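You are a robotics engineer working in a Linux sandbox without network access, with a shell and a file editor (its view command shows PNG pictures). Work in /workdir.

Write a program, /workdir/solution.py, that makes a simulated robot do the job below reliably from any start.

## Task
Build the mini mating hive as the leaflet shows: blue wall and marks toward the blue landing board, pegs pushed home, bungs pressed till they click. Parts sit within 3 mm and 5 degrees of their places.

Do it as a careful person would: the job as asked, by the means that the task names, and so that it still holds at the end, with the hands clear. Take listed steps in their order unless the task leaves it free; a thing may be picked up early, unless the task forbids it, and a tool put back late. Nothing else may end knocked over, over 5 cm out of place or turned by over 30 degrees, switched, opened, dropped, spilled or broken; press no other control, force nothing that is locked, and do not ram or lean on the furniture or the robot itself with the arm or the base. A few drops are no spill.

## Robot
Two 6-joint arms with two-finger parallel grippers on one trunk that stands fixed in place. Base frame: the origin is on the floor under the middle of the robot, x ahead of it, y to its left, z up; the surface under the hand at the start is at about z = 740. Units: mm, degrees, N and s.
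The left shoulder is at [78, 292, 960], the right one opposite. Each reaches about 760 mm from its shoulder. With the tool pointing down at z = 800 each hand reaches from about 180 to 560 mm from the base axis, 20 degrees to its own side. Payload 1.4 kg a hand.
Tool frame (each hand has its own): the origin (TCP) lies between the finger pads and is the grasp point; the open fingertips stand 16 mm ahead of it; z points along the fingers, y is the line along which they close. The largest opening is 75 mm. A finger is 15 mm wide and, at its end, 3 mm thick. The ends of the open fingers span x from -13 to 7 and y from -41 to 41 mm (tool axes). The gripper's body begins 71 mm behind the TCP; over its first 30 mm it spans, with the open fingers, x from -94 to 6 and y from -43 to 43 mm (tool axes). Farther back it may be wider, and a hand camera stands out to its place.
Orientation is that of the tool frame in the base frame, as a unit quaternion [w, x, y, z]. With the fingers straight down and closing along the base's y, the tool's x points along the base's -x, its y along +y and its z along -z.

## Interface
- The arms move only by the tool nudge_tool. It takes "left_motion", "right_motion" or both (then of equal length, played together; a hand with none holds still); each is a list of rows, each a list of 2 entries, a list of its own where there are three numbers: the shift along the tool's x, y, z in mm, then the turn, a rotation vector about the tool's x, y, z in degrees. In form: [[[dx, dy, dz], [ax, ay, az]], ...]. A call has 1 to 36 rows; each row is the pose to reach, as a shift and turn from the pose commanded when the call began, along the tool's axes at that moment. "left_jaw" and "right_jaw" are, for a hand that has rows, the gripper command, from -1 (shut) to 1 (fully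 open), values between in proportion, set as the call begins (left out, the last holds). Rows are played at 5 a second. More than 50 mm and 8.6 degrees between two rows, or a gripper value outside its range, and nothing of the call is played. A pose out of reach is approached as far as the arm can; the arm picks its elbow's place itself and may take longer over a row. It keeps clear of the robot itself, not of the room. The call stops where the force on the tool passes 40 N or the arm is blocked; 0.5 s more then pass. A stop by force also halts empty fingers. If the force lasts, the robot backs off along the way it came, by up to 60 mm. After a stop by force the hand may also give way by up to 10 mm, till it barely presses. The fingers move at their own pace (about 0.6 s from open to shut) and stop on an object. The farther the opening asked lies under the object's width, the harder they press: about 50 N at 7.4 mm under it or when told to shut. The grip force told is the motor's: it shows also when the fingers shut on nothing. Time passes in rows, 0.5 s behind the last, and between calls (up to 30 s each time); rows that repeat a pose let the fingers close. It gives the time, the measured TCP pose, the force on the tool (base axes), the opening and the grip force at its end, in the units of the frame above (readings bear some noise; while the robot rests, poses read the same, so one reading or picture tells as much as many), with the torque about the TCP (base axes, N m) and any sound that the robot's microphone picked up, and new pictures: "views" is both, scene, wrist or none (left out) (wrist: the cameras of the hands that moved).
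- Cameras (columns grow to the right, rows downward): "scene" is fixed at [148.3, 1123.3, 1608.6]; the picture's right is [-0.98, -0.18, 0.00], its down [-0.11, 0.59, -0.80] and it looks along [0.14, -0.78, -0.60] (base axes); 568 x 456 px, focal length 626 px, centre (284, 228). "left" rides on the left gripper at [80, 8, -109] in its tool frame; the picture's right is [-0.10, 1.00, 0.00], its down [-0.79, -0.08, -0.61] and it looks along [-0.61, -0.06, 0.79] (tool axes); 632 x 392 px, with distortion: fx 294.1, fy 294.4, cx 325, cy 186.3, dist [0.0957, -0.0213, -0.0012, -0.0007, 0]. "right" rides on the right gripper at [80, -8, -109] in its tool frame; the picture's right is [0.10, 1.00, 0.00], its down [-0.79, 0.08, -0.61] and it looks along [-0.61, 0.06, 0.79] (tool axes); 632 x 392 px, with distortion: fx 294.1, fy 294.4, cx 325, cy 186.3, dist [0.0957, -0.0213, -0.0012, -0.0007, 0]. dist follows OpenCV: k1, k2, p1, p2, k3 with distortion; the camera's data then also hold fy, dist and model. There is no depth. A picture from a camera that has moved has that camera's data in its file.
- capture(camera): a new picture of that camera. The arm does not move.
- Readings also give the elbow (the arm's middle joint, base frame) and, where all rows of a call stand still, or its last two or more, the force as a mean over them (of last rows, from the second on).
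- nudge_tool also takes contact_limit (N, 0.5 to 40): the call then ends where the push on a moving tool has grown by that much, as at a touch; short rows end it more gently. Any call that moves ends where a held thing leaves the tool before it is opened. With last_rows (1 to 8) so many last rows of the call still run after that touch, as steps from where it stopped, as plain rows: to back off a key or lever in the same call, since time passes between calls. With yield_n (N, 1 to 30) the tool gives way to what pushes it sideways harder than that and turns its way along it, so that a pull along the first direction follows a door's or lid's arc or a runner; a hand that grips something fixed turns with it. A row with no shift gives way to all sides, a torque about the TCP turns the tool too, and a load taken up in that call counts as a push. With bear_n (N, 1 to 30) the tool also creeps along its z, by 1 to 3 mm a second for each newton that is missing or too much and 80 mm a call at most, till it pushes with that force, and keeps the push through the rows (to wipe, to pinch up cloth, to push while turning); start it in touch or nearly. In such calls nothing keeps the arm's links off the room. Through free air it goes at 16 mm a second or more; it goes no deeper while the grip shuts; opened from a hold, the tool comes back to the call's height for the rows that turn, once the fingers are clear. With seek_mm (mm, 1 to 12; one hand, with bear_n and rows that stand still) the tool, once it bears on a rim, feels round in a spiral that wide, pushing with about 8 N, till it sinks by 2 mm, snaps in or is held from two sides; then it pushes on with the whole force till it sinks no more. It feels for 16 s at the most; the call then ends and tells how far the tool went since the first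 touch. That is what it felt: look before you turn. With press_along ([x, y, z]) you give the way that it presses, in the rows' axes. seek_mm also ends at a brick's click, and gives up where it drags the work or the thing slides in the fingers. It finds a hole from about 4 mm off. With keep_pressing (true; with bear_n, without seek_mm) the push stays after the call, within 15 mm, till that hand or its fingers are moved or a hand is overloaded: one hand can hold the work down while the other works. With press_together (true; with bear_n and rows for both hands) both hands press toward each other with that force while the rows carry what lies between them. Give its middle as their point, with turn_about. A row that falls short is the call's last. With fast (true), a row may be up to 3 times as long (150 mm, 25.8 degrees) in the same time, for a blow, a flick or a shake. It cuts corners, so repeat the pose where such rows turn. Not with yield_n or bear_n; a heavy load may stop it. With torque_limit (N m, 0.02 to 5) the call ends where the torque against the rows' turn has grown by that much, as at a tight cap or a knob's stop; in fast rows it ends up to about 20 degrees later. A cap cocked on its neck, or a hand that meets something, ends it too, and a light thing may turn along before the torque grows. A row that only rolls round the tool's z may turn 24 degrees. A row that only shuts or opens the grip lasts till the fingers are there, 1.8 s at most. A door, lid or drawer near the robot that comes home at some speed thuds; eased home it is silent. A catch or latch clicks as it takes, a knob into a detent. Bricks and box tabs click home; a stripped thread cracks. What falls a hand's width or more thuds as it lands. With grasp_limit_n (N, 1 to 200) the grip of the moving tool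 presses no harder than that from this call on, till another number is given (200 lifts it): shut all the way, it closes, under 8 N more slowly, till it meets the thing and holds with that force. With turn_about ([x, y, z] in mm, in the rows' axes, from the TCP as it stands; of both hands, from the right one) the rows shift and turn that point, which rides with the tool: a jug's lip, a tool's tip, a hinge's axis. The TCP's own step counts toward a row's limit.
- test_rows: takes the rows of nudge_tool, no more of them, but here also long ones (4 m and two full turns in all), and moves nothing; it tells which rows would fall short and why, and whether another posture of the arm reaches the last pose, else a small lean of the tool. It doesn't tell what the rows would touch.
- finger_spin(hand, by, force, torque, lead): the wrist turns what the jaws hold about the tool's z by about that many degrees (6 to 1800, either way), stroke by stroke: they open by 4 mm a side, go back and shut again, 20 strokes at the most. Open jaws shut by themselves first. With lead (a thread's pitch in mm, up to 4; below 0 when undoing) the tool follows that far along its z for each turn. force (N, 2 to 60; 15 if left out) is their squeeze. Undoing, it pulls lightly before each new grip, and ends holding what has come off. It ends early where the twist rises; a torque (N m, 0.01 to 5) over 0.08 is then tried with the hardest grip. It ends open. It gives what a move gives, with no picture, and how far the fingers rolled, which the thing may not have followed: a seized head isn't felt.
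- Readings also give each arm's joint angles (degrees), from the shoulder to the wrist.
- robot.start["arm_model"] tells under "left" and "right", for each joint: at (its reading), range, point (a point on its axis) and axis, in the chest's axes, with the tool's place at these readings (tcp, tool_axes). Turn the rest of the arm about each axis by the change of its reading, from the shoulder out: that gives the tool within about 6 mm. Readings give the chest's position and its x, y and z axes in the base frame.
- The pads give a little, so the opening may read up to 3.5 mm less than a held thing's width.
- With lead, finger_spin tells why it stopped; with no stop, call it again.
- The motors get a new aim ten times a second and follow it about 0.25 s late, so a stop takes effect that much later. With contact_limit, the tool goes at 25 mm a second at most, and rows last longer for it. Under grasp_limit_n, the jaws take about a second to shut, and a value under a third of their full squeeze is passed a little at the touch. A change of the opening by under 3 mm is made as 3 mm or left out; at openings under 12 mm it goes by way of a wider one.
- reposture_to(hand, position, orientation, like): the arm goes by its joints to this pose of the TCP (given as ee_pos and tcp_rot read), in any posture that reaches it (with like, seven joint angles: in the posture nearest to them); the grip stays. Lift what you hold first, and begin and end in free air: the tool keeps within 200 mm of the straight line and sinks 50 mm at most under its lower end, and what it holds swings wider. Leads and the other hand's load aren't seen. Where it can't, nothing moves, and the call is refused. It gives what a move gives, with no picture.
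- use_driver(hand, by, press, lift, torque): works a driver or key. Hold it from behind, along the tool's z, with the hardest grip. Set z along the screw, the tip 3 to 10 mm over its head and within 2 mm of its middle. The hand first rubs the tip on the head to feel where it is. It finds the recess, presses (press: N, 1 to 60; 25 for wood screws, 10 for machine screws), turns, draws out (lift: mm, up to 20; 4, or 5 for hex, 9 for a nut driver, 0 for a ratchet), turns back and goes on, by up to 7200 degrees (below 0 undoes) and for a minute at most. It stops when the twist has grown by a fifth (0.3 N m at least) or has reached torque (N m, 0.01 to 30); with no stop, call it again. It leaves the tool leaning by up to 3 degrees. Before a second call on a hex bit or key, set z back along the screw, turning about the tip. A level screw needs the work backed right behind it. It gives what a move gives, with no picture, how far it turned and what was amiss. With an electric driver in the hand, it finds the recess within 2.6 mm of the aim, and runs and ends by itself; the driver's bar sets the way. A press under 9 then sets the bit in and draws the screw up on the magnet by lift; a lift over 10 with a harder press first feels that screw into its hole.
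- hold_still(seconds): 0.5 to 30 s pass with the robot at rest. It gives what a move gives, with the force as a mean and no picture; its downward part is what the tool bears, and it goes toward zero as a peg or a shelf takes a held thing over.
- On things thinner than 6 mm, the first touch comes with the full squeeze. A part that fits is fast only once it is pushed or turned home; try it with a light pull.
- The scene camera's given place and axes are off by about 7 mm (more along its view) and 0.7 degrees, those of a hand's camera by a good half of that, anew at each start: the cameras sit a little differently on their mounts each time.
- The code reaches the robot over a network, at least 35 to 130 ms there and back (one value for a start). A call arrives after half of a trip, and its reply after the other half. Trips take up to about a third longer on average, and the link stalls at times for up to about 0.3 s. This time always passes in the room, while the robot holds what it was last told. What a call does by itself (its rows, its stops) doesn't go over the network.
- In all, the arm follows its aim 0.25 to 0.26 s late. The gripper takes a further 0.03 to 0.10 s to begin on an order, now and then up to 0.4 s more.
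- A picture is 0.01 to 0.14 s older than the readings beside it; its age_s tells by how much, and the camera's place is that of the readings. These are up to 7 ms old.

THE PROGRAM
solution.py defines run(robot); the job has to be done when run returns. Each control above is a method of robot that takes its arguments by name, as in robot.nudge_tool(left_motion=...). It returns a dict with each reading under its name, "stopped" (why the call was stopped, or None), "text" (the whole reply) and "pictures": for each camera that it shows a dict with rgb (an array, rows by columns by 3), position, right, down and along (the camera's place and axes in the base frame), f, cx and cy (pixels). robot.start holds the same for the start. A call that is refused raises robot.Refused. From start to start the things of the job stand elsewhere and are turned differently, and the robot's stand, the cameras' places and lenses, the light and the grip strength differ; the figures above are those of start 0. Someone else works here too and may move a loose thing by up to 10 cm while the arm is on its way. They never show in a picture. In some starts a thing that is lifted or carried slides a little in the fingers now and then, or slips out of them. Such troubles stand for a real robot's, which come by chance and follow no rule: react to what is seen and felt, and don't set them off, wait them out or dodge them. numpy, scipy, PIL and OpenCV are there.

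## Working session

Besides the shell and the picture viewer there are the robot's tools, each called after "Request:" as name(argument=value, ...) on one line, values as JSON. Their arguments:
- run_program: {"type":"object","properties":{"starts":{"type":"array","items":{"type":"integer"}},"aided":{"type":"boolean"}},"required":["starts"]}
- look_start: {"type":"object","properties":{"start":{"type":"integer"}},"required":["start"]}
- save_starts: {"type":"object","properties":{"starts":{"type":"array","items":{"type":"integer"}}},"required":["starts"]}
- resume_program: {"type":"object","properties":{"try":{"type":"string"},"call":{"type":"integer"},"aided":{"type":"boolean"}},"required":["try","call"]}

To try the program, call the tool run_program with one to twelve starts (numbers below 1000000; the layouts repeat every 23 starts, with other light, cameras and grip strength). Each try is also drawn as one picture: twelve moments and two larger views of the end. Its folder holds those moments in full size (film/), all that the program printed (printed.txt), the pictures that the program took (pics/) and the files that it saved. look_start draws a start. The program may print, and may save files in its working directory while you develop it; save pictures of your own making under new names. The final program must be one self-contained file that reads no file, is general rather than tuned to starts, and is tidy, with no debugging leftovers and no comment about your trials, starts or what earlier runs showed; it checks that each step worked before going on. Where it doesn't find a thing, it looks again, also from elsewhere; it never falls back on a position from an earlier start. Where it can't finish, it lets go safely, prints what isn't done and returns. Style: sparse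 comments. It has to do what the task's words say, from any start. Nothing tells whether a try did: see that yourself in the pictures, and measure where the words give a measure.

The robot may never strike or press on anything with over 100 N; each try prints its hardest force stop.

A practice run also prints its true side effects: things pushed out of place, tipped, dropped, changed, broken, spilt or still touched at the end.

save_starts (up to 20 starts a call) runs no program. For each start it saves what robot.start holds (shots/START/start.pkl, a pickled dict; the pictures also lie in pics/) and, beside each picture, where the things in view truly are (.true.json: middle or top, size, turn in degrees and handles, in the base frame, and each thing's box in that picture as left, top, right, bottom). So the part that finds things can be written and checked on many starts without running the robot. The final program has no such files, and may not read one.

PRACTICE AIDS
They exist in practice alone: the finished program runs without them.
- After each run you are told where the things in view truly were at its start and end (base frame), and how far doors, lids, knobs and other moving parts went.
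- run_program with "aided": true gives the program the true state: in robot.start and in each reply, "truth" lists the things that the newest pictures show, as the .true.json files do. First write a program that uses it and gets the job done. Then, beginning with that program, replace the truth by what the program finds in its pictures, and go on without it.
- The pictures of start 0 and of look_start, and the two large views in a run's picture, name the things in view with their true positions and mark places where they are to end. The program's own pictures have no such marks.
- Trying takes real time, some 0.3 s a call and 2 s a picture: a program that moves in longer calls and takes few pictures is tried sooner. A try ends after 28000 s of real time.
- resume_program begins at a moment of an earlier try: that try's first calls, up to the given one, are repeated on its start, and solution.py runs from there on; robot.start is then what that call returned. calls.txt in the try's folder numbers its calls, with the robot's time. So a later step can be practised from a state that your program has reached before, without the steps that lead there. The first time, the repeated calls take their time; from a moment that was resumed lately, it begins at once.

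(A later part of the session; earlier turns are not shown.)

Request:
run_program(starts=[23,25,27,28,32,33,36,37,41,43,44,61], aided=true)

```text
start 23: the program ran to its end; ended at 2501 s after 1076 calls; force stops 0; side effects: mn plug on the floor; picture: runs/027_start23/film.png
truly, at the start (base frame, mm): hive floor middle [395.0, 73.0, 747.0], turned -91.0 degrees; long side wall middle [475.0, 361.0, 807.0], turned -96.0 degrees; long side wall middle [508.0, 357.0, 807.0], turned -96.0 degrees; entrance wall middle [373.0, 372.0, 811.0], turned -96.0 degrees; vent wall middle [406.0, 369.0, 811.0], turned -96.0 degrees; feeder partition middle [442.0, 365.0, 800.0], turned -96.0 degrees; floor screen middle [229.0, 190.0, 750.0], turned 6.0 degrees; feeder cup middle [485.0, -299.0, 788.0], turned -70.0 degrees; feeder ladder middle [490.0, -427.0, 789.0], turned 71.0 degrees; mini frame middle [491.0, -163.0, 788.0], turned -91.0 degrees; mini frame middle [529.0, -163.0, 788.0], turned -91.0 degrees; mini frame middle [567.0, -164.0, 788.0], turned -91.0 degrees; mini frame middle [605.0, -164.0, 788.0], turned -91.0 degrees; entrance slide middle [211.0, 104.0, 798.0], turned -96.0 degrees; vent slide middle [540.0, 148.0, 744.0], turned 4.0 degrees; inner cover middle [333.0, -209.0, 751.0], turned -95.0 degrees
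truly, at the end (base frame, mm): hive floor middle [394.0, 73.0, 747.0], turned -91.0 degrees; long side wall middle [454.0, 60.0, 798.0], turned -90.0 degrees; long side wall middle [334.0, 61.0, 798.0], turned -90.0 degrees; entrance wall middle [395.0, 166.0, 817.0], turned 180.0 degrees; vent wall middle [394.0, -45.0, 817.0], turned 0.0 degrees; feeder partition middle [394.0, 6.0, 805.0], turned 179.0 degrees; entrance slide middle [395.0, 176.0, 803.0], turned 180.0 degrees; inner cover middle [394.0, 60.0, 867.0], turned -91.0 degrees; hive lid middle [394.0, 60.0, 872.0], turned -90.0 degrees; locking peg middle [393.0, -41.0, 873.0], turned 90.0 degrees; locking peg middle [396.0, 161.0, 873.0], turned -91.0 degrees; bung middle [394.0, 118.0, 880.0], turned 160.0 degrees; small parts rack middle [234.0, 43.0, 765.0], turned -96.0 degrees; frame rack middle [546.0, -165.0, 757.0], turned -91.0 degrees; mating hive leaflet middle [696.0, 194.0, 873.0], turned -95.0 degrees
Cap()
seated 19 failed [] cpu 438

start 25: the program ran to its end; ended at 1782 s after 825 calls; force stops 0; side effects: none; picture: runs/027_start25/film.png
truly, at the start (base frame, mm): hive floor middle [445.0, 130.0, 747.0], turned -90.0 degrees; long side wall middle [555.0, 459.0, 807.0], turned -93.0 degrees; long side wall middle [588.0, 457.0, 807.0], turned -93.0 degrees; entrance wall middle [453.0, 466.0, 811.0], turned -93.0 degrees; vent wall middle [486.0, 464.0, 811.0], turned -93.0 degrees; feeder partition middle [522.0, 461.0, 800.0], turned -93.0 degrees; floor screen middle [288.0, 225.0, 750.0], turned 6.0 degrees; feeder cup middle [465.0, -255.0, 788.0], turned 68.0 degrees; feeder ladder middle [678.0, -213.0, 789.0], turned -178.0 degrees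; mini frame middle [442.0, -118.0, 788.0], turned -97.0 degrees; mini frame middle [480.0, -122.0, 788.0], turned -97.0 degrees; mini frame middle [517.0, -127.0, 788.0], turned -97.0 degrees; mini frame middle [555.0, -132.0, 788.0], turned -97.0 degrees; entrance slide middle [236.0, 102.0, 798.0], turned -87.0 degrees; vent slide middle [592.0, 52.0, 744.0], turned -150.0 degrees; inner cover middle [306.0, -195.0, 751.0], turned -97.0 degrees
truly, at the end (base frame, mm): hive floor middle [448.0, 134.0, 747.0], turned -90.0 degrees; long side wall middle [508.0, 120.0, 798.0], turned -90.0 degrees; long side wall middle [388.0, 121.0, 798.0], turned -90.0 degrees; entrance wall middle [449.0, 227.0, 817.0], turned 180.0 degrees; vent wall middle [448.0, 15.0, 817.0], turned 0.0 degrees; feeder partition middle [448.0, 66.0, 805.0], turned 180.0 degrees; mini frame middle [450.0, 195.0, 817.0], turned 0.0 degrees; vent slide middle [447.0, 5.0, 803.0], turned 0.0 degrees; inner cover middle [449.0, 120.0, 867.0], turned -90.0 degrees; hive lid middle [449.0, 120.0, 872.0], turned -91.0 degrees; locking peg middle [448.0, 19.0, 873.0], turned 89.0 degrees; locking peg middle [450.0, 222.0, 873.0], turned -90.0 degrees; bung middle [479.0, 46.0, 880.0], turned 62.0 degrees; bung middle [450.0, 178.0, 879.0], turned 180.0 degrees; wall rack middle [523.0, 462.0, 762.0], turned -94.0 degrees
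seated 20 failed [] cpu 217

start 27: the program ran to its end; ended at 2056 s after 935 calls; force stops 0; side effects: none; picture: runs/027_start27/film.png
truly, at the start (base frame, mm): hive floor middle [467.0, 32.0, 747.0], turned -91.0 degrees; long side wall middle [566.0, 351.0, 807.0], turned -97.0 degrees; long side wall middle [599.0, 347.0, 807.0], turned -97.0 degrees; entrance wall middle [465.0, 363.0, 811.0], turned -97.0 degrees; vent wall middle [497.0, 359.0, 811.0], turned -97.0 degrees; feeder partition middle [533.0, 355.0, 800.0], turned -97.0 degrees; floor screen middle [313.0, 119.0, 750.0], turned 110.0 degrees; feeder cup middle [346.0, -473.0, 788.0], turned 160.0 degrees; feeder ladder middle [433.0, -384.0, 789.0], turned 149.0 degrees; mini frame middle [422.0, -213.0, 788.0], turned -101.0 degrees; mini frame middle [459.0, -221.0, 788.0], turned -101.0 degrees; mini frame middle [497.0, -229.0, 788.0], turned -101.0 degrees; mini frame middle [534.0, -236.0, 788.0], turned -101.0 degrees; entrance slide middle [243.0, 19.0, 798.0], turned -90.0 degrees; vent slide middle [289.0, 18.0, 798.0], turned -90.0 degrees; inner cover middle [285.0, -288.0, 751.0], turned -92.0 degrees
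truly, at the end (base frame, mm): entrance wall middle [470.0, 126.0, 818.0], turned 179.0 degrees; vent wall middle [468.0, -86.0, 818.0], turned -1.0 degrees; inner cover middle [470.0, 19.0, 868.0], turned -91.0 degrees; hive lid middle [470.0, 20.0, 873.0], turned -90.0 degrees; locking peg middle [471.0, 122.0, 875.0], turned -91.0 degrees; locking peg middle [469.0, -81.0, 875.0], turned 88.0 degrees; bung middle [471.0, 77.0, 881.0], turned 137.0 degrees; bung middle [500.0, -55.0, 881.0], turned 116.0 degrees
seated 19 failed ['screen'] cpu 239

start 28: the program ran to its end; ended at 772 s after 276 calls; force stops 0; side effects: none; picture: runs/027_start28/film.png
truly, at the start (base frame, mm): hive floor middle [477.0, 12.0, 747.0], turned -91.0 degrees; long side wall middle [530.0, 373.0, 807.0], turned -98.0 degrees; long side wall middle [563.0, 369.0, 807.0], turned -98.0 degrees; entrance wall middle [429.0, 388.0, 811.0], turned -98.0 degrees; vent wall middle [461.0, 383.0, 811.0], turned -98.0 degrees; feeder partition middle [497.0, 378.0, 800.0], turned -98.0 degrees; floor screen middle [266.0, 140.0, 750.0], turned -2.0 degrees; feeder cup middle [619.0, -286.0, 788.0], turned 156.0 degrees; feeder ladder middle [478.0, -450.0, 789.0], turned 128.0 degrees; mini frame middle [416.0, -232.0, 788.0], turned -86.0 degrees; mini frame middle [454.0, -229.0, 788.0], turned -86.0 degrees; mini frame middle [492.0, -226.0, 788.0], turned -86.0 degrees; mini frame middle [530.0, -224.0, 788.0], turned -86.0 degrees; entrance slide middle [207.0, 21.0, 744.0], turned 167.0 degrees; vent slide middle [269.0, -170.0, 744.0], turned 43.0 degrees; inner cover middle [298.0, -361.0, 751.0], turned -95.0 degrees
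truly, at the end (base frame, mm): hive floor middle [477.0, 9.0, 747.0], turned -91.0 degrees; long side wall middle [518.0, 271.0, 800.0], turned -97.0 degrees; long side wall middle [563.0, 369.0, 807.0], turned -98.0 degrees; entrance wall middle [429.0, 388.0, 811.0], turned -98.0 degrees; vent wall middle [461.0, 383.0, 811.0], turned -98.0 degrees; feeder partition middle [498.0, 378.0, 800.0], turned -98.0 degrees; floor screen middle [478.0, 21.0, 760.0], turned 89.0 degrees; feeder cup middle [619.0, -286.0, 788.0], turned 156.0 degrees; feeder ladder middle [478.0, -450.0, 789.0], turned 128.0 degrees; mini frame middle [416.0, -232.0, 788.0], turned -86.0 degrees; mini frame middle [454.0, -229.0, 788.0], turned -86.0 degrees; mini frame middle [492.0, -226.0, 788.0], turned -86.0 degrees; mini frame middle [530.0, -224.0, 788.0], turned -86.0 degrees; entrance slide middle [207.0, 21.0, 744.0], turned 167.0 degrees; vent slide middle [269.0, -170.0, 744.0], turned 43.0 degrees; inner cover middle [298.0, -361.0, 751.0], turned -95.0 degrees
seated 1 failed ['long wall'] cpu 228

start 32: the program ran to its end; ended at 2502 s after 1062 calls; force stops 0; side effects: none; picture: runs/027_start32/film.png
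truly, at the start (base frame, mm): hive floor middle [395.0, 47.0, 747.0], turned -91.0 degrees; long side wall middle [470.0, 332.0, 807.0], turned -88.0 degrees; long side wall middle [503.0, 334.0, 807.0], turned -88.0 degrees; entrance wall middle [368.0, 328.0, 811.0], turned -88.0 degrees; vent wall middle [401.0, 330.0, 811.0], turned -88.0 degrees; feeder partition middle [437.0, 331.0, 800.0], turned -88.0 degrees; floor screen middle [229.0, 126.0, 750.0], turned -68.0 degrees; feeder cup middle [577.0, -341.0, 788.0], turned -160.0 degrees; feeder ladder middle [377.0, -469.0, 789.0], turned -151.0 degrees; mini frame middle [425.0, -208.0, 788.0], turned -83.0 degrees; mini frame middle [463.0, -204.0, 788.0], turned -83.0 degrees; mini frame middle [501.0, -199.0, 788.0], turned -83.0 degrees; mini frame middle [538.0, -195.0, 788.0], turned -83.0 degrees; entrance slide middle [314.0, 22.0, 757.0], turned 90.0 degrees; vent slide middle [545.0, 179.0, 744.0], turned -23.0 degrees; inner cover middle [259.0, -263.0, 751.0], turned -93.0 degrees
truly, at the end (base frame, mm): hive floor middle [399.0, 50.0, 747.0], turned -92.0 degrees; long side wall middle [339.0, 40.0, 798.0], turned -92.0 degrees; entrance wall middle [402.0, 144.0, 817.0], turned 178.0 degrees; vent wall middle [396.0, -68.0, 817.0], turned -2.0 degrees; feeder partition middle [397.0, -17.0, 805.0], turned -2.0 degrees; feeder cup middle [397.0, -41.0, 798.0], turned -2.0 degrees; feeder ladder middle [357.0, 20.0, 860.0], turned -78.0 degrees; inner cover middle [399.0, 38.0, 867.0], turned -92.0 degrees; hive lid middle [399.0, 38.0, 875.0], turned -92.0 degrees; locking peg middle [424.0, 549.0, 750.0], turned -110.0 degrees; locking peg middle [257.0, -98.0, 760.0], turned -88.0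 degrees; bung middle [492.0, -424.0, 757.0], turned 35.0 degrees; small parts rack middle [231.0, -43.0, 765.0], turned -89.0 degrees; frame rack middle [481.0, -201.0, 757.0], turned -83.0 degrees; mating hive leaflet middle [693.0, -7.0, 873.0], turned -90.0 degrees; wall rack middle [437.0, 331.0, 762.0], turned -88.0 degrees
Cap()
seated 14 failed ['ladder'] cpu 397

start 33: the program ran to its end; ended at 1807 s after 828 calls; force stops 0; side effects: none; picture: runs/027_start33/film.png
truly, at the start (base frame, mm): hive floor middle [434.0, 22.0, 747.0], turned -89.0 degrees; long side wall middle [474.0, 368.0, 807.0], turned -85.0 degrees; long side wall middle [507.0, 371.0, 807.0], turned -85.0 degrees; entrance wall middle [372.0, 360.0, 811.0], turned -85.0 degrees; vent wall middle [405.0, 363.0, 811.0], turned -85.0 degrees; feeder partition middle [441.0, 366.0, 800.0], turned -85.0 degrees; floor screen middle [266.0, 117.0, 750.0], turned -98.0 degrees; feeder cup middle [519.0, -438.0, 788.0], turned -119.0 degrees; feeder ladder middle [390.0, -465.0, 789.0], turned -117.0 degrees; mini frame middle [403.0, -201.0, 788.0], turned -107.0 degrees; mini frame middle [440.0, -212.0, 788.0], turned -107.0 degrees; mini frame middle [476.0, -223.0, 788.0], turned -107.0 degrees; mini frame middle [513.0, -234.0, 788.0], turned -107.0 degrees; entrance slide middle [209.0, 23.0, 776.0], turned 12.0 degrees; vent slide middle [300.0, -12.0, 765.0], turned -81.0 degrees; inner cover middle [255.0, -313.0, 751.0], turned -100.0 degrees
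truly, at the end (base frame, mm): hive floor middle [433.0, 23.0, 747.0], turned -89.0 degrees; long side wall middle [493.0, 11.0, 798.0], turned -89.0 degrees; long side wall middle [373.0, 9.0, 798.0], turned -89.0 degrees; entrance wall middle [432.0, 116.0, 817.0], turned -179.0 degrees; vent wall middle [435.0, -96.0, 816.0], turned 1.0 degrees; feeder partition middle [434.0, -44.0, 805.0], turned -179.0 degrees; entrance slide middle [432.0, 126.0, 803.0], turned -179.0 degrees; inner cover middle [434.0, 10.0, 867.0], turned -89.0 degrees; hive lid middle [434.0, 10.0, 872.0], turned -89.0 degrees; locking peg middle [433.0, 112.0, 873.0], turned -90.0 degrees; locking peg middle [436.0, -93.0, 873.0], turned 91.0 degrees; bung middle [466.0, -64.0, 880.0], turned -68.0 degrees; bung middle [433.0, 68.0, 880.0], turned 34.0 degrees; wall rack middle [441.0, 367.0, 762.0], turned -86.0 degrees
seated 20 failed [] cpu 250

start 36: the program ran to its end; ended at 2501 s after 1085 calls; force stops 0; side effects: none; picture: runs/027_start36/film.png
truly, at the start (base frame, mm): hive floor middle [395.0, 30.0, 747.0], turned -90.0 degrees; long side wall middle [476.0, 306.0, 807.0], turned -90.0 degrees; long side wall middle [509.0, 306.0, 807.0], turned -90.0 degrees; entrance wall middle [373.0, 307.0, 811.0], turned -90.0 degrees; vent wall middle [406.0, 306.0, 811.0], turned -90.0 degrees; feeder partition middle [443.0, 306.0, 800.0], turned -90.0 degrees; floor screen middle [203.0, 128.0, 750.0], turned -85.0 degrees; feeder cup middle [560.0, -233.0, 788.0], turned 107.0 degrees; feeder ladder middle [660.0, -304.0, 789.0], turned -177.0 degrees; mini frame middle [375.0, -221.0, 788.0], turned -91.0 degrees; mini frame middle [413.0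, -222.0, 788.0], turned -91.0 degrees; mini frame middle [451.0, -222.0, 788.0], turned -91.0 degrees; mini frame middle [489.0, -223.0, 788.0], turned -91.0 degrees; entrance slide middle [190.0, 8.0, 798.0], turned -86.0 degrees; vent slide middle [236.0, 12.0, 798.0], turned -86.0 degrees; inner cover middle [232.0, -312.0, 751.0], turned -90.0 degrees
truly, at the end (base frame, mm): hive floor middle [395.0, 32.0, 747.0], turned -90.0 degrees; long side wall middle [455.0, 19.0, 798.0], turned -90.0 degrees; long side wall middle [335.0, 19.0, 798.0], turned -90.0 degrees; entrance wall middle [394.0, 125.0, 817.0], turned -180.0 degrees; vent wall middle [396.0, -87.0, 817.0], turned 0.0 degrees; feeder partition middle [395.0, -35.0, 805.0], turned -180.0 degrees; entrance slide middle [394.0, 135.0, 803.0], turned -180.0 degrees; vent slide middle [396.0, -96.0, 803.0], turned 0.0 degrees; inner cover middle [395.0, 19.0, 867.0], turned -89.0 degrees; hive lid middle [395.0, 19.0, 872.0], turned -90.0 degrees; locking peg middle [396.0, -82.0, 873.0], turned 90.0 degrees; locking peg middle [395.0, 120.0, 873.0], turned -90.0 degrees; bung middle [502.0, -403.0, 753.0], turned 150.0 degrees; bung middle [515.0, 137.0, 753.0], turned -68.0 degrees; wall rack middle [443.0, 306.0, 762.0], turned -90.0 degrees; mating hive leaflet middle [707.0, 36.0, 873.0], turned -90.0 degrees
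Cap()
seated 18 failed [] cpu 350

start 37: the program ran to its end; ended at 1550 s after 735 calls; force stops 0; side effects: none; picture: runs/027_start37/film.png
truly, at the start (base frame, mm): hive floor middle [392.0, 128.0, 747.0], turned -89.0 degrees; long side wall middle [478.0, 430.0, 807.0], turned -90.0 degrees; long side wall middle [511.0, 430.0, 807.0], turned -90.0 degrees; entrance wall middle [376.0, 430.0, 811.0], turned -90.0 degrees; vent wall middle [409.0, 430.0, 811.0], turned -90.0 degrees; feeder partition middle [445.0, 430.0, 800.0], turned -90.0 degrees; floor screen middle [232.0, 207.0, 750.0], turned 91.0 degrees; feeder cup middle [438.0, -244.0, 788.0], turned 179.0 degrees; feeder ladder middle [627.0, -141.0, 789.0], turned 91.0 degrees; mini frame middle [374.0, -105.0, 788.0], turned -97.0 degrees; mini frame middle [412.0, -110.0, 788.0], turned -97.0 degrees; mini frame middle [449.0, -114.0, 788.0], turned -97.0 degrees; mini frame middle [487.0, -119.0, 788.0], turned -97.0 degrees; entrance slide middle [190.0, 106.0, 798.0], turned -92.0 degrees; vent slide middle [556.0, 256.0, 744.0], turned -133.0 degrees; inner cover middle [262.0, -224.0, 751.0], turned -89.0 degrees
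truly, at the end (base frame, mm): hive floor middle [395.0, 129.0, 747.0], turned -89.0 degrees; long side wall middle [455.0, 118.0, 798.0], turned -89.0 degrees; long side wall middle [335.0, 115.0, 798.0], turned -89.0 degrees; entrance wall middle [393.0, 223.0, 816.0], turned -179.0 degrees; vent wall middle [397.0, 11.0, 816.0], turned 1.0 degrees; feeder partition middle [396.0, 62.0, 805.0], turned 1.0 degrees; vent slide middle [398.0, 1.0, 803.0], turned 1.0 degrees; inner cover middle [396.0, 117.0, 866.0], turned -89.0 degrees; hive lid middle [395.0, 117.0, 871.0], turned -89.0 degrees; locking peg middle [394.0, 219.0, 873.0], turned -90.0 degrees; locking peg middle [398.0, 16.0, 873.0], turned 91.0 degrees; bung middle [395.0, 175.0, 880.0], turned -170.0 degrees; bung middle [427.0, 43.0, 880.0], turned -22.0 degrees; wall rack middle [445.0, 430.0, 762.0], turned -90.0 degrees
seated 20 failed [] cpu 144

start 41: the program ran to its end; ended at 2501 s after 1466 calls; force stops 0; side effects: mn cup is still touched; picture: runs/027_start41/film.png
truly, at the start (base frame, mm): hive floor middle [384.0, 36.0, 747.0], turned -88.0 degrees; long side wall middle [511.0, 321.0, 807.0], turned -74.0 degrees; long side wall middle [542.0, 330.0, 807.0], turned -74.0 degrees; entrance wall middle [412.0, 292.0, 811.0], turned -74.0 degrees; vent wall middle [444.0, 302.0, 811.0], turned -74.0 degrees; feeder partition middle [479.0, 312.0, 800.0], turned -74.0 degrees; floor screen middle [207.0, 119.0, 750.0], turned -87.0 degrees; feeder cup middle [552.0, -382.0, 788.0], turned -47.0 degrees; feeder ladder middle [461.0, -389.0, 789.0], turned -102.0 degrees; mini frame middle [437.0, -219.0, 788.0], turned -110.0 degrees; mini frame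 middle [473.0, -232.0, 788.0], turned -110.0 degrees; mini frame middle [509.0, -245.0, 788.0], turned -110.0 degrees; mini frame middle [545.0, -258.0, 788.0], turned -110.0 degrees; entrance slide middle [519.0, 107.0, 744.0], turned 94.0 degrees; vent slide middle [238.0, 10.0, 798.0], turned -88.0 degrees; inner cover middle [234.0, -278.0, 751.0], turned -89.0 degrees
truly, at the end (base frame, mm): hive floor middle [418.0, 65.0, 747.0], turned -87.0 degrees; long side wall middle [479.0, 55.0, 798.0], turned -87.0 degrees; long side wall middle [359.0, 49.0, 798.0], turned -87.0 degrees; entrance wall middle [413.0, 158.0, 817.0], turned -177.0 degrees; vent wall middle [424.0, -47.0, 816.0], turned -177.0 degrees; feeder partition middle [422.0, -2.0, 805.0], turned 3.0 degrees; feeder cup middle [435.0, -26.0, 857.0], turned 2.0 degrees; feeder ladder middle [461.0, -389.0, 789.0], turned -102.0 degrees; mini frame middle [437.0, -219.0, 788.0], turned -110.0 degrees; mini frame middle [473.0, -232.0, 788.0], turned -110.0 degrees; mini frame middle [509.0, -245.0, 788.0], turned -110.0 degrees; mini frame middle [545.0, -258.0, 788.0], turned -110.0 degrees; entrance slide middle [363.0, -167.0, 744.0], turned -13.0 degrees; vent slide middle [238.0, 10.0, 798.0], turned -88.0 degrees; inner cover middle [234.0, -278.0, 751.0], turned -89.0 degrees; hive lid middle [265.0, 357.0, 753.0], turned -83.0 degrees
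Cap()
seated 6 failed [] cpu 250

start 43: the program ran to its end; ended at 1862 s after 930 calls; force stops 0; side effects: none; picture: runs/027_start43/film.png
truly, at the start (base frame, mm): hive floor middle [396.0, 139.0, 747.0], turned -90.0 degrees; long side wall middle [496.0, 436.0, 807.0], turned -70.0 degrees; long side wall middle [527.0, 448.0, 807.0], turned -70.0 degrees; entrance wall middle [400.0, 402.0, 811.0], turned -70.0 degrees; vent wall middle [431.0, 413.0, 811.0], turned -70.0 degrees; feeder partition middle [465.0, 425.0, 800.0], turned -70.0 degrees; floor screen middle [215.0, 250.0, 750.0], turned -85.0 degrees; feeder cup middle [671.0, -204.0, 788.0], turned -20.0 degrees; feeder ladder middle [530.0, -251.0, 789.0], turned 90.0 degrees; mini frame middle [437.0, -115.0, 788.0], turned -80.0 degrees; mini frame middle [475.0, -109.0, 788.0], turned -80.0 degrees; mini frame middle [512.0, -102.0, 788.0], turned -80.0 degrees; mini frame middle [549.0, -95.0, 788.0], turned -80.0 degrees; entrance slide middle [253.0, -29.0, 751.0], turned 154.0 degrees; vent slide middle [523.0, 56.0, 744.0], turned -1.0 degrees; inner cover middle [272.0, -212.0, 751.0], turned 95.0 degrees
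truly, at the end (base frame, mm): hive floor middle [396.0, 143.0, 747.0], turned -91.0 degrees; long side wall middle [336.0, 131.0, 798.0], turned -90.0 degrees; entrance wall middle [397.0, 237.0, 816.0], turned 179.0 degrees; vent wall middle [395.0, 25.0, 817.0], turned -1.0 degrees; feeder partition middle [396.0, 76.0, 805.0], turned -1.0 degrees; entrance slide middle [397.0, 247.0, 803.0], turned 179.0 degrees; inner cover middle [397.0, 131.0, 867.0], turned -90.0 degrees; hive lid middle [397.0, 131.0, 872.0], turned -90.0 degrees; locking peg middle [396.0, 29.0, 873.0], turned 88.0 degrees; locking peg middle [398.0, 233.0, 873.0], turned -91.0 degrees; bung middle [426.0, 57.0, 880.0], turned -169.0 degrees; bung middle [397.0, 189.0, 880.0], turned 26.0 degrees; wall rack middle [465.0, 425.0, 762.0], turned -70.0 degrees
seated 20 failed [] cpu 197

start 44: the program ran to its end; ended at 1811 s after 853 calls; force stops 0; side effects: none; picture: runs/027_start44/film.png
truly, at the start (base frame, mm): hive floor middle [462.0, 163.0, 747.0], turned -91.0 degrees; long side wall middle [529.0, 497.0, 807.0], turned -92.0 degrees; long side wall middle [562.0, 496.0, 807.0], turned -92.0 degrees; entrance wall middle [426.0, 501.0, 811.0], turned -92.0 degrees; vent wall middle [459.0, 500.0, 811.0], turned -92.0 degrees; feeder partition middle [496.0, 498.0, 800.0], turned -92.0 degrees; floor screen middle [292.0, 272.0, 750.0], turned -79.0 degrees; feeder cup middle [498.0, -224.0, 788.0], turned -6.0 degrees; feeder ladder middle [399.0, -333.0, 789.0], turned -19.0 degrees; mini frame middle [453.0, -89.0, 788.0], turned -83.0 degrees; mini frame middle [491.0, -84.0, 788.0], turned -83.0 degrees; mini frame middle [528.0, -79.0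, 788.0], turned -83.0 degrees; mini frame middle [566.0, -75.0, 788.0], turned -83.0 degrees; entrance slide middle [265.0, 174.0, 798.0], turned -93.0 degrees; vent slide middle [311.0, 171.0, 798.0], turned -93.0 degrees; inner cover middle [341.0, -139.0, 751.0], turned -91.0 degrees
truly, at the end (base frame, mm): hive floor middle [462.0, 162.0, 747.0], turned -91.0 degrees; long side wall middle [523.0, 149.0, 798.0], turned -91.0 degrees; long side wall middle [403.0, 150.0, 798.0], turned -91.0 degrees; entrance wall middle [464.0, 256.0, 816.0], turned 179.0 degrees; vent wall middle [462.0, 44.0, 816.0], turned -1.0 degrees; feeder partition middle [462.0, 95.0, 805.0], turned 179.0 degrees; mini frame middle [464.0, 224.0, 817.0], turned -1.0 degrees; entrance slide middle [464.0, 266.0, 803.0], turned 179.0 degrees; inner cover middle [463.0, 149.0, 867.0], turned -91.0 degrees; hive lid middle [463.0, 150.0, 872.0], turned -91.0 degrees; locking peg middle [464.0, 251.0, 873.0], turned -91.0 degrees; locking peg middle [462.0, 48.0, 873.0], turned 91.0 degrees; bung middle [492.0, 75.0, 880.0], turned 53.0 degrees; bung middle [464.0, 207.0, 880.0], turned -99.0 degrees; wall rack middle [496.0, 498.0, 762.0], turned -92.0 degrees
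seated 20 failed [] cpu 188

start 61: the program ran to its end; ended at 1859 s after 838 calls; force stops 0; side effects: none; picture: runs/027_start61/film.png
truly, at the start (base frame, mm): hive floor middle [495.0, 130.0, 747.0], turned -90.0 degrees; long side wall middle [611.0, 447.0, 807.0], turned -78.0 degrees; long side wall middle [643.0, 455.0, 807.0], turned -78.0 degrees; entrance wall middle [511.0, 425.0, 811.0], turned -78.0 degrees; vent wall middle [543.0, 432.0, 811.0], turned -78.0 degrees; feeder partition middle [579.0, 440.0, 800.0], turned -78.0 degrees; floor screen middle [340.0, 241.0, 750.0], turned -76.0 degrees; feeder cup middle [611.0, -237.0, 788.0], turned 123.0 degrees; feeder ladder middle [514.0, -317.0, 789.0], turned -85.0 degrees; mini frame middle [527.0, -95.0, 788.0], turned -85.0 degrees; mini frame middle [565.0, -92.0, 788.0], turned -85.0 degrees; mini frame middle [603.0, -89.0, 788.0], turned -85.0 degrees; mini frame middle [641.0, -85.0, 788.0], turned -85.0 degrees; entrance slide middle [352.0, -53.0, 744.0], turned 99.0 degrees; vent slide middle [287.0, 181.0, 752.0], turned -133.0 degrees; inner cover middle [355.0, -260.0, 751.0], turned 90.0 degrees
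truly, at the end (base frame, mm): hive floor middle [495.0, 131.0, 747.0], turned -90.0 degrees; long side wall middle [435.0, 118.0, 798.0], turned -90.0 degrees; entrance wall middle [495.0, 224.0, 816.0], turned -180.0 degrees; vent wall middle [496.0, 13.0, 816.0], turned 0.0 degrees; feeder partition middle [495.0, 64.0, 805.0], turned -180.0 degrees; inner cover middle [496.0, 119.0, 867.0], turned -90.0 degrees; hive lid middle [495.0, 118.0, 872.0], turned -90.0 degrees; locking peg middle [496.0, 17.0, 873.0], turned 90.0 degrees; bung middle [526.0, 45.0, 880.0], turned 151.0 degrees; bung middle [496.0, 177.0, 880.0], turned -161.0 degrees
seated 20 failed [] cpu 245
```

```bash
cd /workdir && cp -r src src_bak15 && python3 sm.py 027 2>&1 | cut -c1-220 | head -200
```

```text
027_start23 2501s ASIDE peg42:L10/0,0>lay ASIDE bun57:L9/0,0>lay scr74:L1/0,0+ lon104:L1/0,0+ lon129:L1/0,0+ blu157:L1/0,0+x2 gre181:L2/0,0+x2 par208:L1/0,0+x2 cup233:R2/0,0+x3 lad274:R2/0,0 !thud T287(ed drop) find lad2
027_start25 1772s ASIDE peg42:L28/0,0>lay ASIDE bun58:L13/0,0>lay ASIDE find whi86:L29/0,0>pass>lay scr115:L1/0,0+ lon145:L9/-8,0+ lon173:L9/-14,0+ blu207:L1/0,0+x2 gre233:L9/0,0>pass-+ par273:L1/0,0+x2 cup304:R3/0,0 T32
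027_start27 2046s ASIDE bun42:R22/0,0>lay scr57:L1/0,0 !thud T70(ed drop) find T83(screen cannot be grasped) find T91(screen cannot be grasped) find T100(screen cannot be grasped) find T109(screen cannot be grasped) find
027_start28 772s ASIDE peg42:R10/0,0>lay scr57:L1/0,0+ lon89:L10/0,0>pass T101(ed drop) find T152(long wall was not found) find T161(g wall cannot be grasped) findx2 T178(g wall cannot be grasped) findx2 T195(g wall cann
027_start32 2502s ASIDE peg42:L9/0,0>lay ASIDE bun58:L8/0,0>lay ASIDE bun74:R22/0,0>lay !stopped T88( is now the measured one) find ASIDE whi98:L14/0,0>lay ASIDE yel118:R12/0,0>lay scr133:L1/0,0+ lon172:L1/0,0+ lon202:L1
027_start33 1798s ASIDE bun42:L9/0,0>lay ASIDE bun64:L9/0,0>lay scr83:L1/0,0+ lon112:L1/0,0+ lon149:L1/0,0+ blu180:L1/0,0+x2 gre204:L3/0,0+x2 par230:L1/0,0+x2 cup254:R3/0,0+x2- find lad305:R2/0,0+x2 dev4.8/1.9 lad331:R3/
027_start36 2501s ASIDE peg42:L29/0,0>lay T57(mis) find ASIDE peg65:L9/0,0>lay ASIDE bun80:R9/0,0>lay scr99:L10/0,0>lay scr114:R2/0,0- lon155:L1/0,0+ lon184:L1/0,0+ blu211:L1/0,0+x2 gre235:L1/0,0+x2 par258:L1/0,0+x2 cup2
027_start37 1541s ASIDE bun42:R14/0,0>lay ASIDE whi58:L27/-8,0>lay scr76:R1/0,0+ lon109:L1/0,0+ lon141:L1/0,0+ blu168:L1/0,0+x2 gre195:L1/0,0+x2 par220:L1/0,0+x2 cup247:R2/0,0+-x2 lad294:R9/14,0+x2 fra328:L2/0,0+x2 fra36
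027_start41 2501s ASIDE peg42:L10/0,0>lay ASIDE bun58:L8/0,0>lay ASIDE yel73:L14/0,0>lay scr88:L7/14,0+ lon119:L1/0,0+ lon143:L1/0,0+ blu171:L1/0,0+x2 gre197:L1/0,0 !thud T210(ed drop) find gre220:L2/0,0+x2 par252:L1/0,0
027_start43 1852s ASIDE peg42:R11/0,0>lay ASIDE bun57:R13/0,0>lay ASIDE bun72:L9/0,0>lay scr87:L4/8,0-x6 T217(screen does not go in)-x2 lon270:L1/0,0+ lon303:L1/0,0+ blu335:L1/0,0+x2 gre361:L1/0,0+x2 par388:L1/0,0+x2 cup
027_start44 1802s ASIDE bun42:L9/0,0>lay ASIDE bun58:R22/0,0>lay scr78:L1/0,0-x2 lon138:L1/0,0+ lon174:L1/0,0+ blu201:L1/0,0+x2 gre227:L9/0,0>pass+x2 par263:L1/0,0+x2 cup289:R8/0,0>pass T301(mis)>pass+x3 lad355:R3/0,0+x2
027_start61 1850s ASIDE whi42:R22/0,0>lay scr57:L1/0,0+ lon90:L22/-20,0>pass+ p lon138:L22/-32,0 !stopped T147( is now the measured one) find lon157:L22/-32,0+ blu198:L1/0,0+x2 gre220:L12/0,0>pass+x2 par255:L12/8,0+x2 cu
```

```bash
cd /workdir && python3 sm.py 027 2>&1; for s in 23 25 27 28 32 33 36 37 41 43 44 61; do echo $s; grep -h -i "staged\|CRASH\|shove" runs/027_start$s/*.txt | cut -c1-160 | head -12; done; ls runs/027_start23
```

```text
027_start23 2501s ASIDE peg42:L10/0,0>lay ASIDE bun57:L9/0,0>lay scr74:L1/0,0+ lon104:L1/0,0+ lon129:L1/0,0+ blu157:L1/0,0+x2 gre181:L2/0,0+x2 par208:L1/0,0+x2 cup233:R2/0,0+x3 lad274:R2/0,0 !thud T287(ed drop) find lad297:R10/0,0>pass+x2 fra340:R3/0,0+x2 p fra370:R2/0,0+x2 fra399:R2/0,0+x2 fra424:R10/14,0+x2 yel456:L3/0,0+ whi477:L11/0,0>pass+ cov507:R2/0,0 T521(ed drop) find cov530:R2/0,0 T539(ree way for the left arm) !Nonex17+ !Nonex6 lid567:L1/0,0 !Nonex2+ peg591:R10/0,0>pass+ pinch19.7 peg642:L10/0,0>lay peg662:R3/0,0+ pinch19.5 bun702:L1/0,0+ px3 !None p bun728:R2/0,0 !thudx3 T742(ed drop) findx2 T790(bung was not found) findx2 T876(bung was not found) findx2 T928(bung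 was not found) find T970(bung was not found) find T1010(bung was not found) find T1054(bung was not found) find T1062(bung cannot be grasped) find
027_start25 1772s ASIDE peg42:L28/0,0>lay ASIDE bun58:L13/0,0>lay ASIDE find whi86:L29/0,0>pass>lay scr115:L1/0,0+ lon145:L9/-8,0+ lon173:L9/-14,0+ blu207:L1/0,0+x2 gre233:L9/0,0>pass-+ par273:L1/0,0+x2 cup304:R3/0,0 T320(ed drop) find cup329:R23/20,0>lay cup347:L2/0,0+x2- lad385:R2/0,0+x2 fra416:L3/0,0+x2 fra445:R5/0,0+x2 fra468:R3/0,0+x2 fra492:R2/0,0>pass+x2 yel528:L3/0,0+ whi550:R10/0,0>pass+ cov581:L2/0,0+ lid609:L1/0,0- peg638:L4/0,0+ dev0.1/7.0 pinch19.8 peg675:L15/8,0>lay peg695:L2/0,0+ pinch19.4 bun730:L21/0,0>pass>lay bun759:R9/0,0>pass+ px3 !None p bun797:L2/0,0+ px3 !None p
027_start27 2046s ASIDE bun42:R22/0,0>lay scr57:L1/0,0 !thud T70(ed drop) find T83(screen cannot be grasped) find T91(screen cannot be grasped) find T100(screen cannot be grasped) find T109(screen cannot be grasped) find T117(screen cannot be grasped) find T127(screen cannot be grasped) find T136(screen cannot be grasped) find T145(screen cannot be grasped) find T154(screen cannot be grasped) **FAIL lon155:L9/8,0+ lon186:L7/-8,0-x2 px2 dev2.7/1.6 lon239:L1/0,0+ px2 dev2.2/0.5 blu265:L1/0,0+x2 p dev1.6/0.8 gre291:L9/0,0>pass+x2 p par327:L1/0,0+x2 px2 cup356:R2/0,0+x2- lad398:R2/0,0+x2 dev2.5/1.0 lad425:R4/0,0+x2 dev2.1/0.2 fra457:R3/0,0+x2 px2 dev2.2/1.6 fra487:R2/0,0+x2 px2 dev2.1/1.1 fra515:R2/0,0+x2 px2 fra547:R2/0,0+x2 px2 yel577:L2/0,0+ whi598:R2/0,0+ cov621:L2/0,0+ px2 T654(mis) find lid663:L1/0,0- px2 peg694:L6/8,0+ dev2.0/0.4 pinch20.0 peg738:R2/0,0+ dev1.8/0.6 pinch19.6 bun780:L2/0,0 T793(ed drop) find bun844:R13/0,0>pass- px3 !None p dev1.9/0.3 bun881:R13/0,0>pass-+ px3 !None p dev2.0/0.6
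027_start28 772s ASIDE peg42:R10/0,0>lay scr57:L1/0,0+ lon89:L10/0,0>pass T101(ed drop) find T152(long wall was not found) find T161(g wall cannot be grasped) findx2 T178(g wall cannot be grasped) findx2 T195(g wall cannot be grasped) find T203(g wall cannot be grasped) find T211(g wall cannot be grasped) find T219(g wall cannot be grasped) find T267(long wall was not found) find T276(g wall cannot be grasped) **FAIL
027_start32 2502s ASIDE peg42:L9/0,0>lay ASIDE bun58:L8/0,0>lay ASIDE bun74:R22/0,0>lay !stopped T88( is now the measured one) find ASIDE whi98:L14/0,0>lay ASIDE yel118:R12/0,0>lay scr133:L1/0,0+ lon172:L1/0,0+ lon202:L1/0,0+ blu230:L1/0,0 !thud T243(ed drop) find T292(blue wall was not found) find blu336:L2/0,0+x2 gre361:L1/0,0+x2 par393:L1/0,0+x2 cup421:R2/0,0+x3 lad459:R2/0,0 T474(ed drop) find T525(ladder cannot be grasped) findx2 T542(ladder cannot be grasped) find T558(ladder cannot be grasped) find T570(ladder cannot be grasped) find T584(ladder cannot be grasped) find T596(ladder cannot be grasped) find T609(ladder cannot be grasped) find T623(ladder cannot be grasped) find T635(ladder cannot be grasped) **FAIL fra636:R2/0,0+x2 fra660:R2/0,0 !thud T672(ed drop) find fra719:R9/0,0>pass+x2 fra757:R1/0,0+x2 fra782:R1/0,0+x2 yel805:R4/0,0 T818(ed drop) find yel827:R6/0,0+ whi847:L5/0,0+ cov870:L2/0,0 T873(mis) find cov882:R2/0,0 T891(mis) find+ p lid923:L1/0,0+ px2 dev3.8/0.2 lid953:R1/0,0+ px2 dev3.5/0.2 lid982:L1/0,0-+ px2 dev3.9/0.3 lid1026:L1/0,0- px2 dev3.8/0.4 lid1058:R1/0,0
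027_start33 1798s ASIDE bun42:L9/0,0>lay ASIDE bun64:L9/0,0>lay scr83:L1/0,0+ lon112:L1/0,0+ lon149:L1/0,0+ blu180:L1/0,0+x2 gre204:L3/0,0+x2 par230:L1/0,0+x2 cup254:R3/0,0+x2- find lad305:R2/0,0+x2 dev4.8/1.9 lad331:R3/0,0+x2 fra359:R2/0,0+x2 fra384:R2/0,0+x2 fra408:R2/0,0+x2 fra436:R1/0,0+x2 yel460:L4/0,0+ T481(mis) find whi489:L9/0,0>pass+ cov521:R2/0,0+ lid546:L1/0,0 !thud T559(ed drop) find lid568:L1/0,0- peg598:L2/0,0 !thud T616(ed drop) find peg662:L6/8,0+ pinch19.8 peg701:R2/0,0 !thud T713(ed drop) find peg723:L12/0,0>pass+ pinch19.6 bun771:L1/0,0+ px3 !None p bun796:L5/0,0- px3 !None p
027_start36 2501s ASIDE peg42:L29/0,0>lay T57(mis) find ASIDE peg65:L9/0,0>lay ASIDE bun80:R9/0,0>lay scr99:L10/0,0>lay scr114:R2/0,0- lon155:L1/0,0+ lon184:L1/0,0+ blu211:L1/0,0+x2 gre235:L1/0,0+x2 par258:L1/0,0+x2 cup280:R3/0,0+x3 find lad326:R2/0,0+x2 fra362:R2/0,0+x2 fra390:R2/0,0 T402(ed drop) find fra452:R9/0,0>pass+x2 fra487:R1/0,0 T489(mis) find T540(frame was not found) find T590(frame was not found) find T640(frame was not found) find T688(frame was not found) find fra736:R9/0,0>pass+x2 fra771:R1/0,0+x2 yel797:L4/0,0+ dev1.6/0.2 whi819:R3/0,0+ cov840:R2/0,0 T853(ed drop) find cov900:R2/0,0- lid934:L1/0,0- p peg961:L2/0,0 !thud T975(ed drop) find peg984:L3/0,0+ pinch19.9 peg1024:L12/0,0>lay peg1039:R2/0,0+ pinch19.5 bun1081:L1/0,0
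027_start37 1541s ASIDE bun42:R14/0,0>lay ASIDE whi58:L27/-8,0>lay scr76:R1/0,0+ lon109:L1/0,0+ lon141:L1/0,0+ blu168:L1/0,0+x2 gre195:L1/0,0+x2 par220:L1/0,0+x2 cup247:R2/0,0+-x2 lad294:R9/14,0+x2 fra328:L2/0,0+x2 fra360:L2/0,0+x2 fra387:R2/0,0+x2 fra412:R2/0,0+x2 yel443:L3/0,0+ whi464:L9/0,0>pass+ cov497:L2/0,0 T500(mis) find cov509:L2/0,0+ lid538:L1/0,0- peg569:R11/0,0>lay peg585:L2/0,0+ pinch19.9 peg622:L9/0,0>lay peg638:L2/0,0+ pinch19.6 bun679:L5/0,0+ px4 !None p bun706:R2/0,0+ px3 !None p
027_start41 2501s ASIDE peg42:L10/0,0>lay ASIDE bun58:L8/0,0>lay ASIDE yel73:L14/0,0>lay scr88:L7/14,0+ lon119:L1/0,0+ lon143:L1/0,0+ blu171:L1/0,0+x2 gre197:L1/0,0 !thud T210(ed drop) find gre220:L2/0,0+x2 par252:L1/0,0+x2 cup278:R3/0,0+x2-x3 T546(mis) find>lay cup569:R3/0,0+x2-x2 T754(mis) find>lay T781(mis) find cup790:R4/0,0+x2-x6 T1169(cup does not go in)+x2-x4
027_start43 1852s ASIDE peg42:R11/0,0>lay ASIDE bun57:R13/0,0>lay ASIDE bun72:L9/0,0>lay scr87:L4/8,0-x6 T217(screen does not go in)-x2 lon270:L1/0,0+ lon303:L1/0,0+ blu335:L1/0,0+x2 gre361:L1/0,0+x2 par388:L1/0,0+x2 cup411:R9/14,0+-+ lad455:R3/0,0+x2 fra483:L3/0,0+x2 fra509:L2/0,0+x2 fra536:R2/0,0+x2 fra571:R2/0,0+x2 yel595:L19/0,0>passx2+ whi637:L14/0,0 !Nonex6 T655(mis) find whi664:L13/0,0>pass+ cov695:L4/0,0+ px2 lid726:L1/0,0-+ peg778:L6/-8,0+ pinch19.8 peg818:R2/0,0+ dev1.7/7.6 pinch19.8 bun857:R8/0,0>lay bun872:L1/0,0+ px3 !None p bun901:L1/0,0+ px3 !None p
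027_start44 1802s ASIDE bun42:L9/0,0>lay ASIDE bun58:R22/0,0>lay scr78:L1/0,0-x2 lon138:L1/0,0+ lon174:L1/0,0+ blu201:L1/0,0+x2 gre227:L9/0,0>pass+x2 par263:L1/0,0+x2 cup289:R8/0,0>pass T301(mis)>pass+x3 lad355:R3/0,0+x2 fra385:L3/0,0+x2 fra412:L3/0,0+x2 fra442:L3/0,0 T463(mis) find fra472:L5/0,0+x2 fra497:L14/-8,0 !thud T515(ed drop) find fra524:R17/-14,0>pass+x2 yel580:L3/0,0+ whi600:R4/0,0>passx2+ cov642:L2/0,0- lid673:L0/0,0- peg702:L8/0,15+ pinch19.9 peg741:R9/0,0>lay peg756:L2/0,0+ pinch19.4 bun793:L1/0,0+ px3 !None p bun817:R10/0,0>pass+ px3 !None p
027_start61 1850s ASIDE whi42:R22/0,0>lay scr57:L1/0,0+ lon90:L22/-20,0>pass+ p lon138:L22/-32,0 !stopped T147( is now the measured one) find lon157:L22/-32,0+ blu198:L1/0,0+x2 gre220:L12/0,0>pass+x2 par255:L12/8,0+x2 cup280:R11/0,0>lay !thud T296(ed drop) find T309(cup cannot be grasped) find cup317:R33/32,0>lay cup333:L4/0,0+x3 lad375:R3/0,0+x2 fra403:R9/0,0>pass+x2 px2 fra438:R11/0,0>pass+x2 p fra476:R17/8,0+x2 fra504:R23/14,0+x2 yel528:R9/0,0>pass+ whi558:L8/0,0>pass+ cov589:R9/0,0>pass- lid632:L1/0,0+ px2 peg664:L2/0,0+ pinch19.6 peg705:R2/0,0+ pinch19.8 bun743:L1/0,0 !thud T756(ed drop) find bun766:R10/0,0>pass+ px3 !None p bun803:L6/0,0+ px3 !None p
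23
   0     0 staged ['bung', 'ladder', 'cover']
 284   583 STAGED DROP ladder [ 466. -169.  918.]
 287   586  TROUBLE Trouble('staged drop')
 518  1042 STAGED DROP cover [ 388. -233.  858.]
 521  1045  TROUBLE Trouble('staged drop')
 739  1540 STAGED DROP bung [253.  20. 900.]
 742  1543  TROUBLE Trouble('staged drop')
1062  2444   shove bung left False [ 42. -27.] inf
25
   0     0 staged ['cup']
 317   715 STAGED DROP cup [ 483. -219.  863.]
 320   718  TROUBLE Trouble('staged drop')
27
   0     0 staged ['bung', 'screen']
  67   165 STAGED DROP screen [421.  35. 869.]
  70   167  TROUBLE Trouble('staged drop')
  79   189   shove screen left True [-50.   6.] 8.0
  91   230   shove screen left True [-45. -22.] inf
 100   260   shove screen left True [ 35. -35.] inf
 109   290   shove screen left True [-38.  32.] inf
 117   313   shove screen left True [-12.  48.] inf
 127   345   shove screen left True [ -9. -49.] inf
 136   371   shove screen left True [-17.  47.] inf
 145   398   shove screen left True [46. 19.] inf
 154   426   shove screen left True [ 33. -37.] inf
28
   0     0 staged ['yellow slide', 'long wall']
  98   224 STAGED DROP long wall [513. 280. 869.]
 101   227  TROUBLE Trouble('staged drop')
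 161   389   shove long wall left True [-48.  14.] inf
 178   444   shove long wall left True [ -9. -49.] inf
 195   526   shove long wall left True [23. 45.] inf
 203   554   shove long wall left True [37. 34.] inf
 211   576   shove long wall left True [ 41. -29.] inf
 219   603   shove long wall left True [-50.   7.] inf
 276   772   shove long wall left True [ -2. -50.] inf
32
   0     0 staged ['yellow slide', 'blue wall', 'frame', 'ladder']
 240   554 STAGED DROP blue wall [366. 294. 912.]
 243   557  TROUBLE Trouble('staged drop')
 471  1089 STAGED DROP ladder [ 448. -221.  924.]
 474  1092  TROUBLE Trouble('staged drop')
 525  1208   shove ladder left False [50. -1.] inf
 542  1288   shove ladder left False [50. -0.] inf
 552  1324   shove ladder right True [ 45. -21.] 7.7
 566  1374   shove ladder right True [-27. -42.] 10.1
 580  1425   shove ladder right True [26. 43.] 7.8
 592  1464   shove ladder right True [-21. -45.] 11.1
 605  1505   shove ladder right False [ 2. 50.] 6.1
33
   0     0 staged ['peg', 'peg', 'lid']
 556  1174 STAGED DROP lid [375. 229. 978.]
 559  1177  TROUBLE Trouble('staged drop')
 613  1325 STAGED DROP peg [360.  33. 929.]
 616  1328  TROUBLE Trouble('staged drop')
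 710  1541 STAGED DROP peg [249. -96. 852.]
 713  1544  TROUBLE Trouble('staged drop')
36
   0     0 staged ['frame', 'peg', 'cover']
 399   861 STAGED DROP frame [ 363. -171.  859.]
 402   864  TROUBLE Trouble('staged drop')
 850  1994 STAGED DROP cover [ 337. -254.  841.]
 853  1997  TROUBLE Trouble('staged drop')
 972  2259 STAGED DROP peg [384. 286. 897.]
 975  2262  TROUBLE Trouble('staged drop')
37
   0     0 staged []
41
   0     0 staged ['green wall', 'frame', 'peg', 'frame']
 207   450 STAGED DROP green wall [444. 251. 873.]
 210   453  TROUBLE Trouble('staged drop')
43
   0     0 staged []
44
   0     0 staged ['frame']
 512  1100 STAGED DROP frame [588. -38. 907.]
 515  1103  TROUBLE Trouble('staged drop')
61
   0     0 staged ['bung', 'cup']
 293   668 STAGED DROP cup [ 601. -213.  851.]
 296   671  TROUBLE Trouble('staged drop')
 305   694   shove cup right False [-17.  47.] 8.8
 753  1639 STAGED DROP bung [386.  45. 938.]
 756  1642  TROUBLE Trouble('staged drop')
calls.txt
cp104.pk
cp129.pk
cp157.pk
cp181.pk
cp208.pk
cp233.pk
cp274.pk
cp340.pk
cp370.pk
cp399.pk
cp42.pk
cp424.pk
cp456.pk
cp477.pk
cp507.pk
cp567.pk
cp591.pk
cp642.pk
cp702.pk
cp728.pk
cp74.pk
dev.txt
film
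film.png
log.pk
pics
printed.txt
solution.py
```

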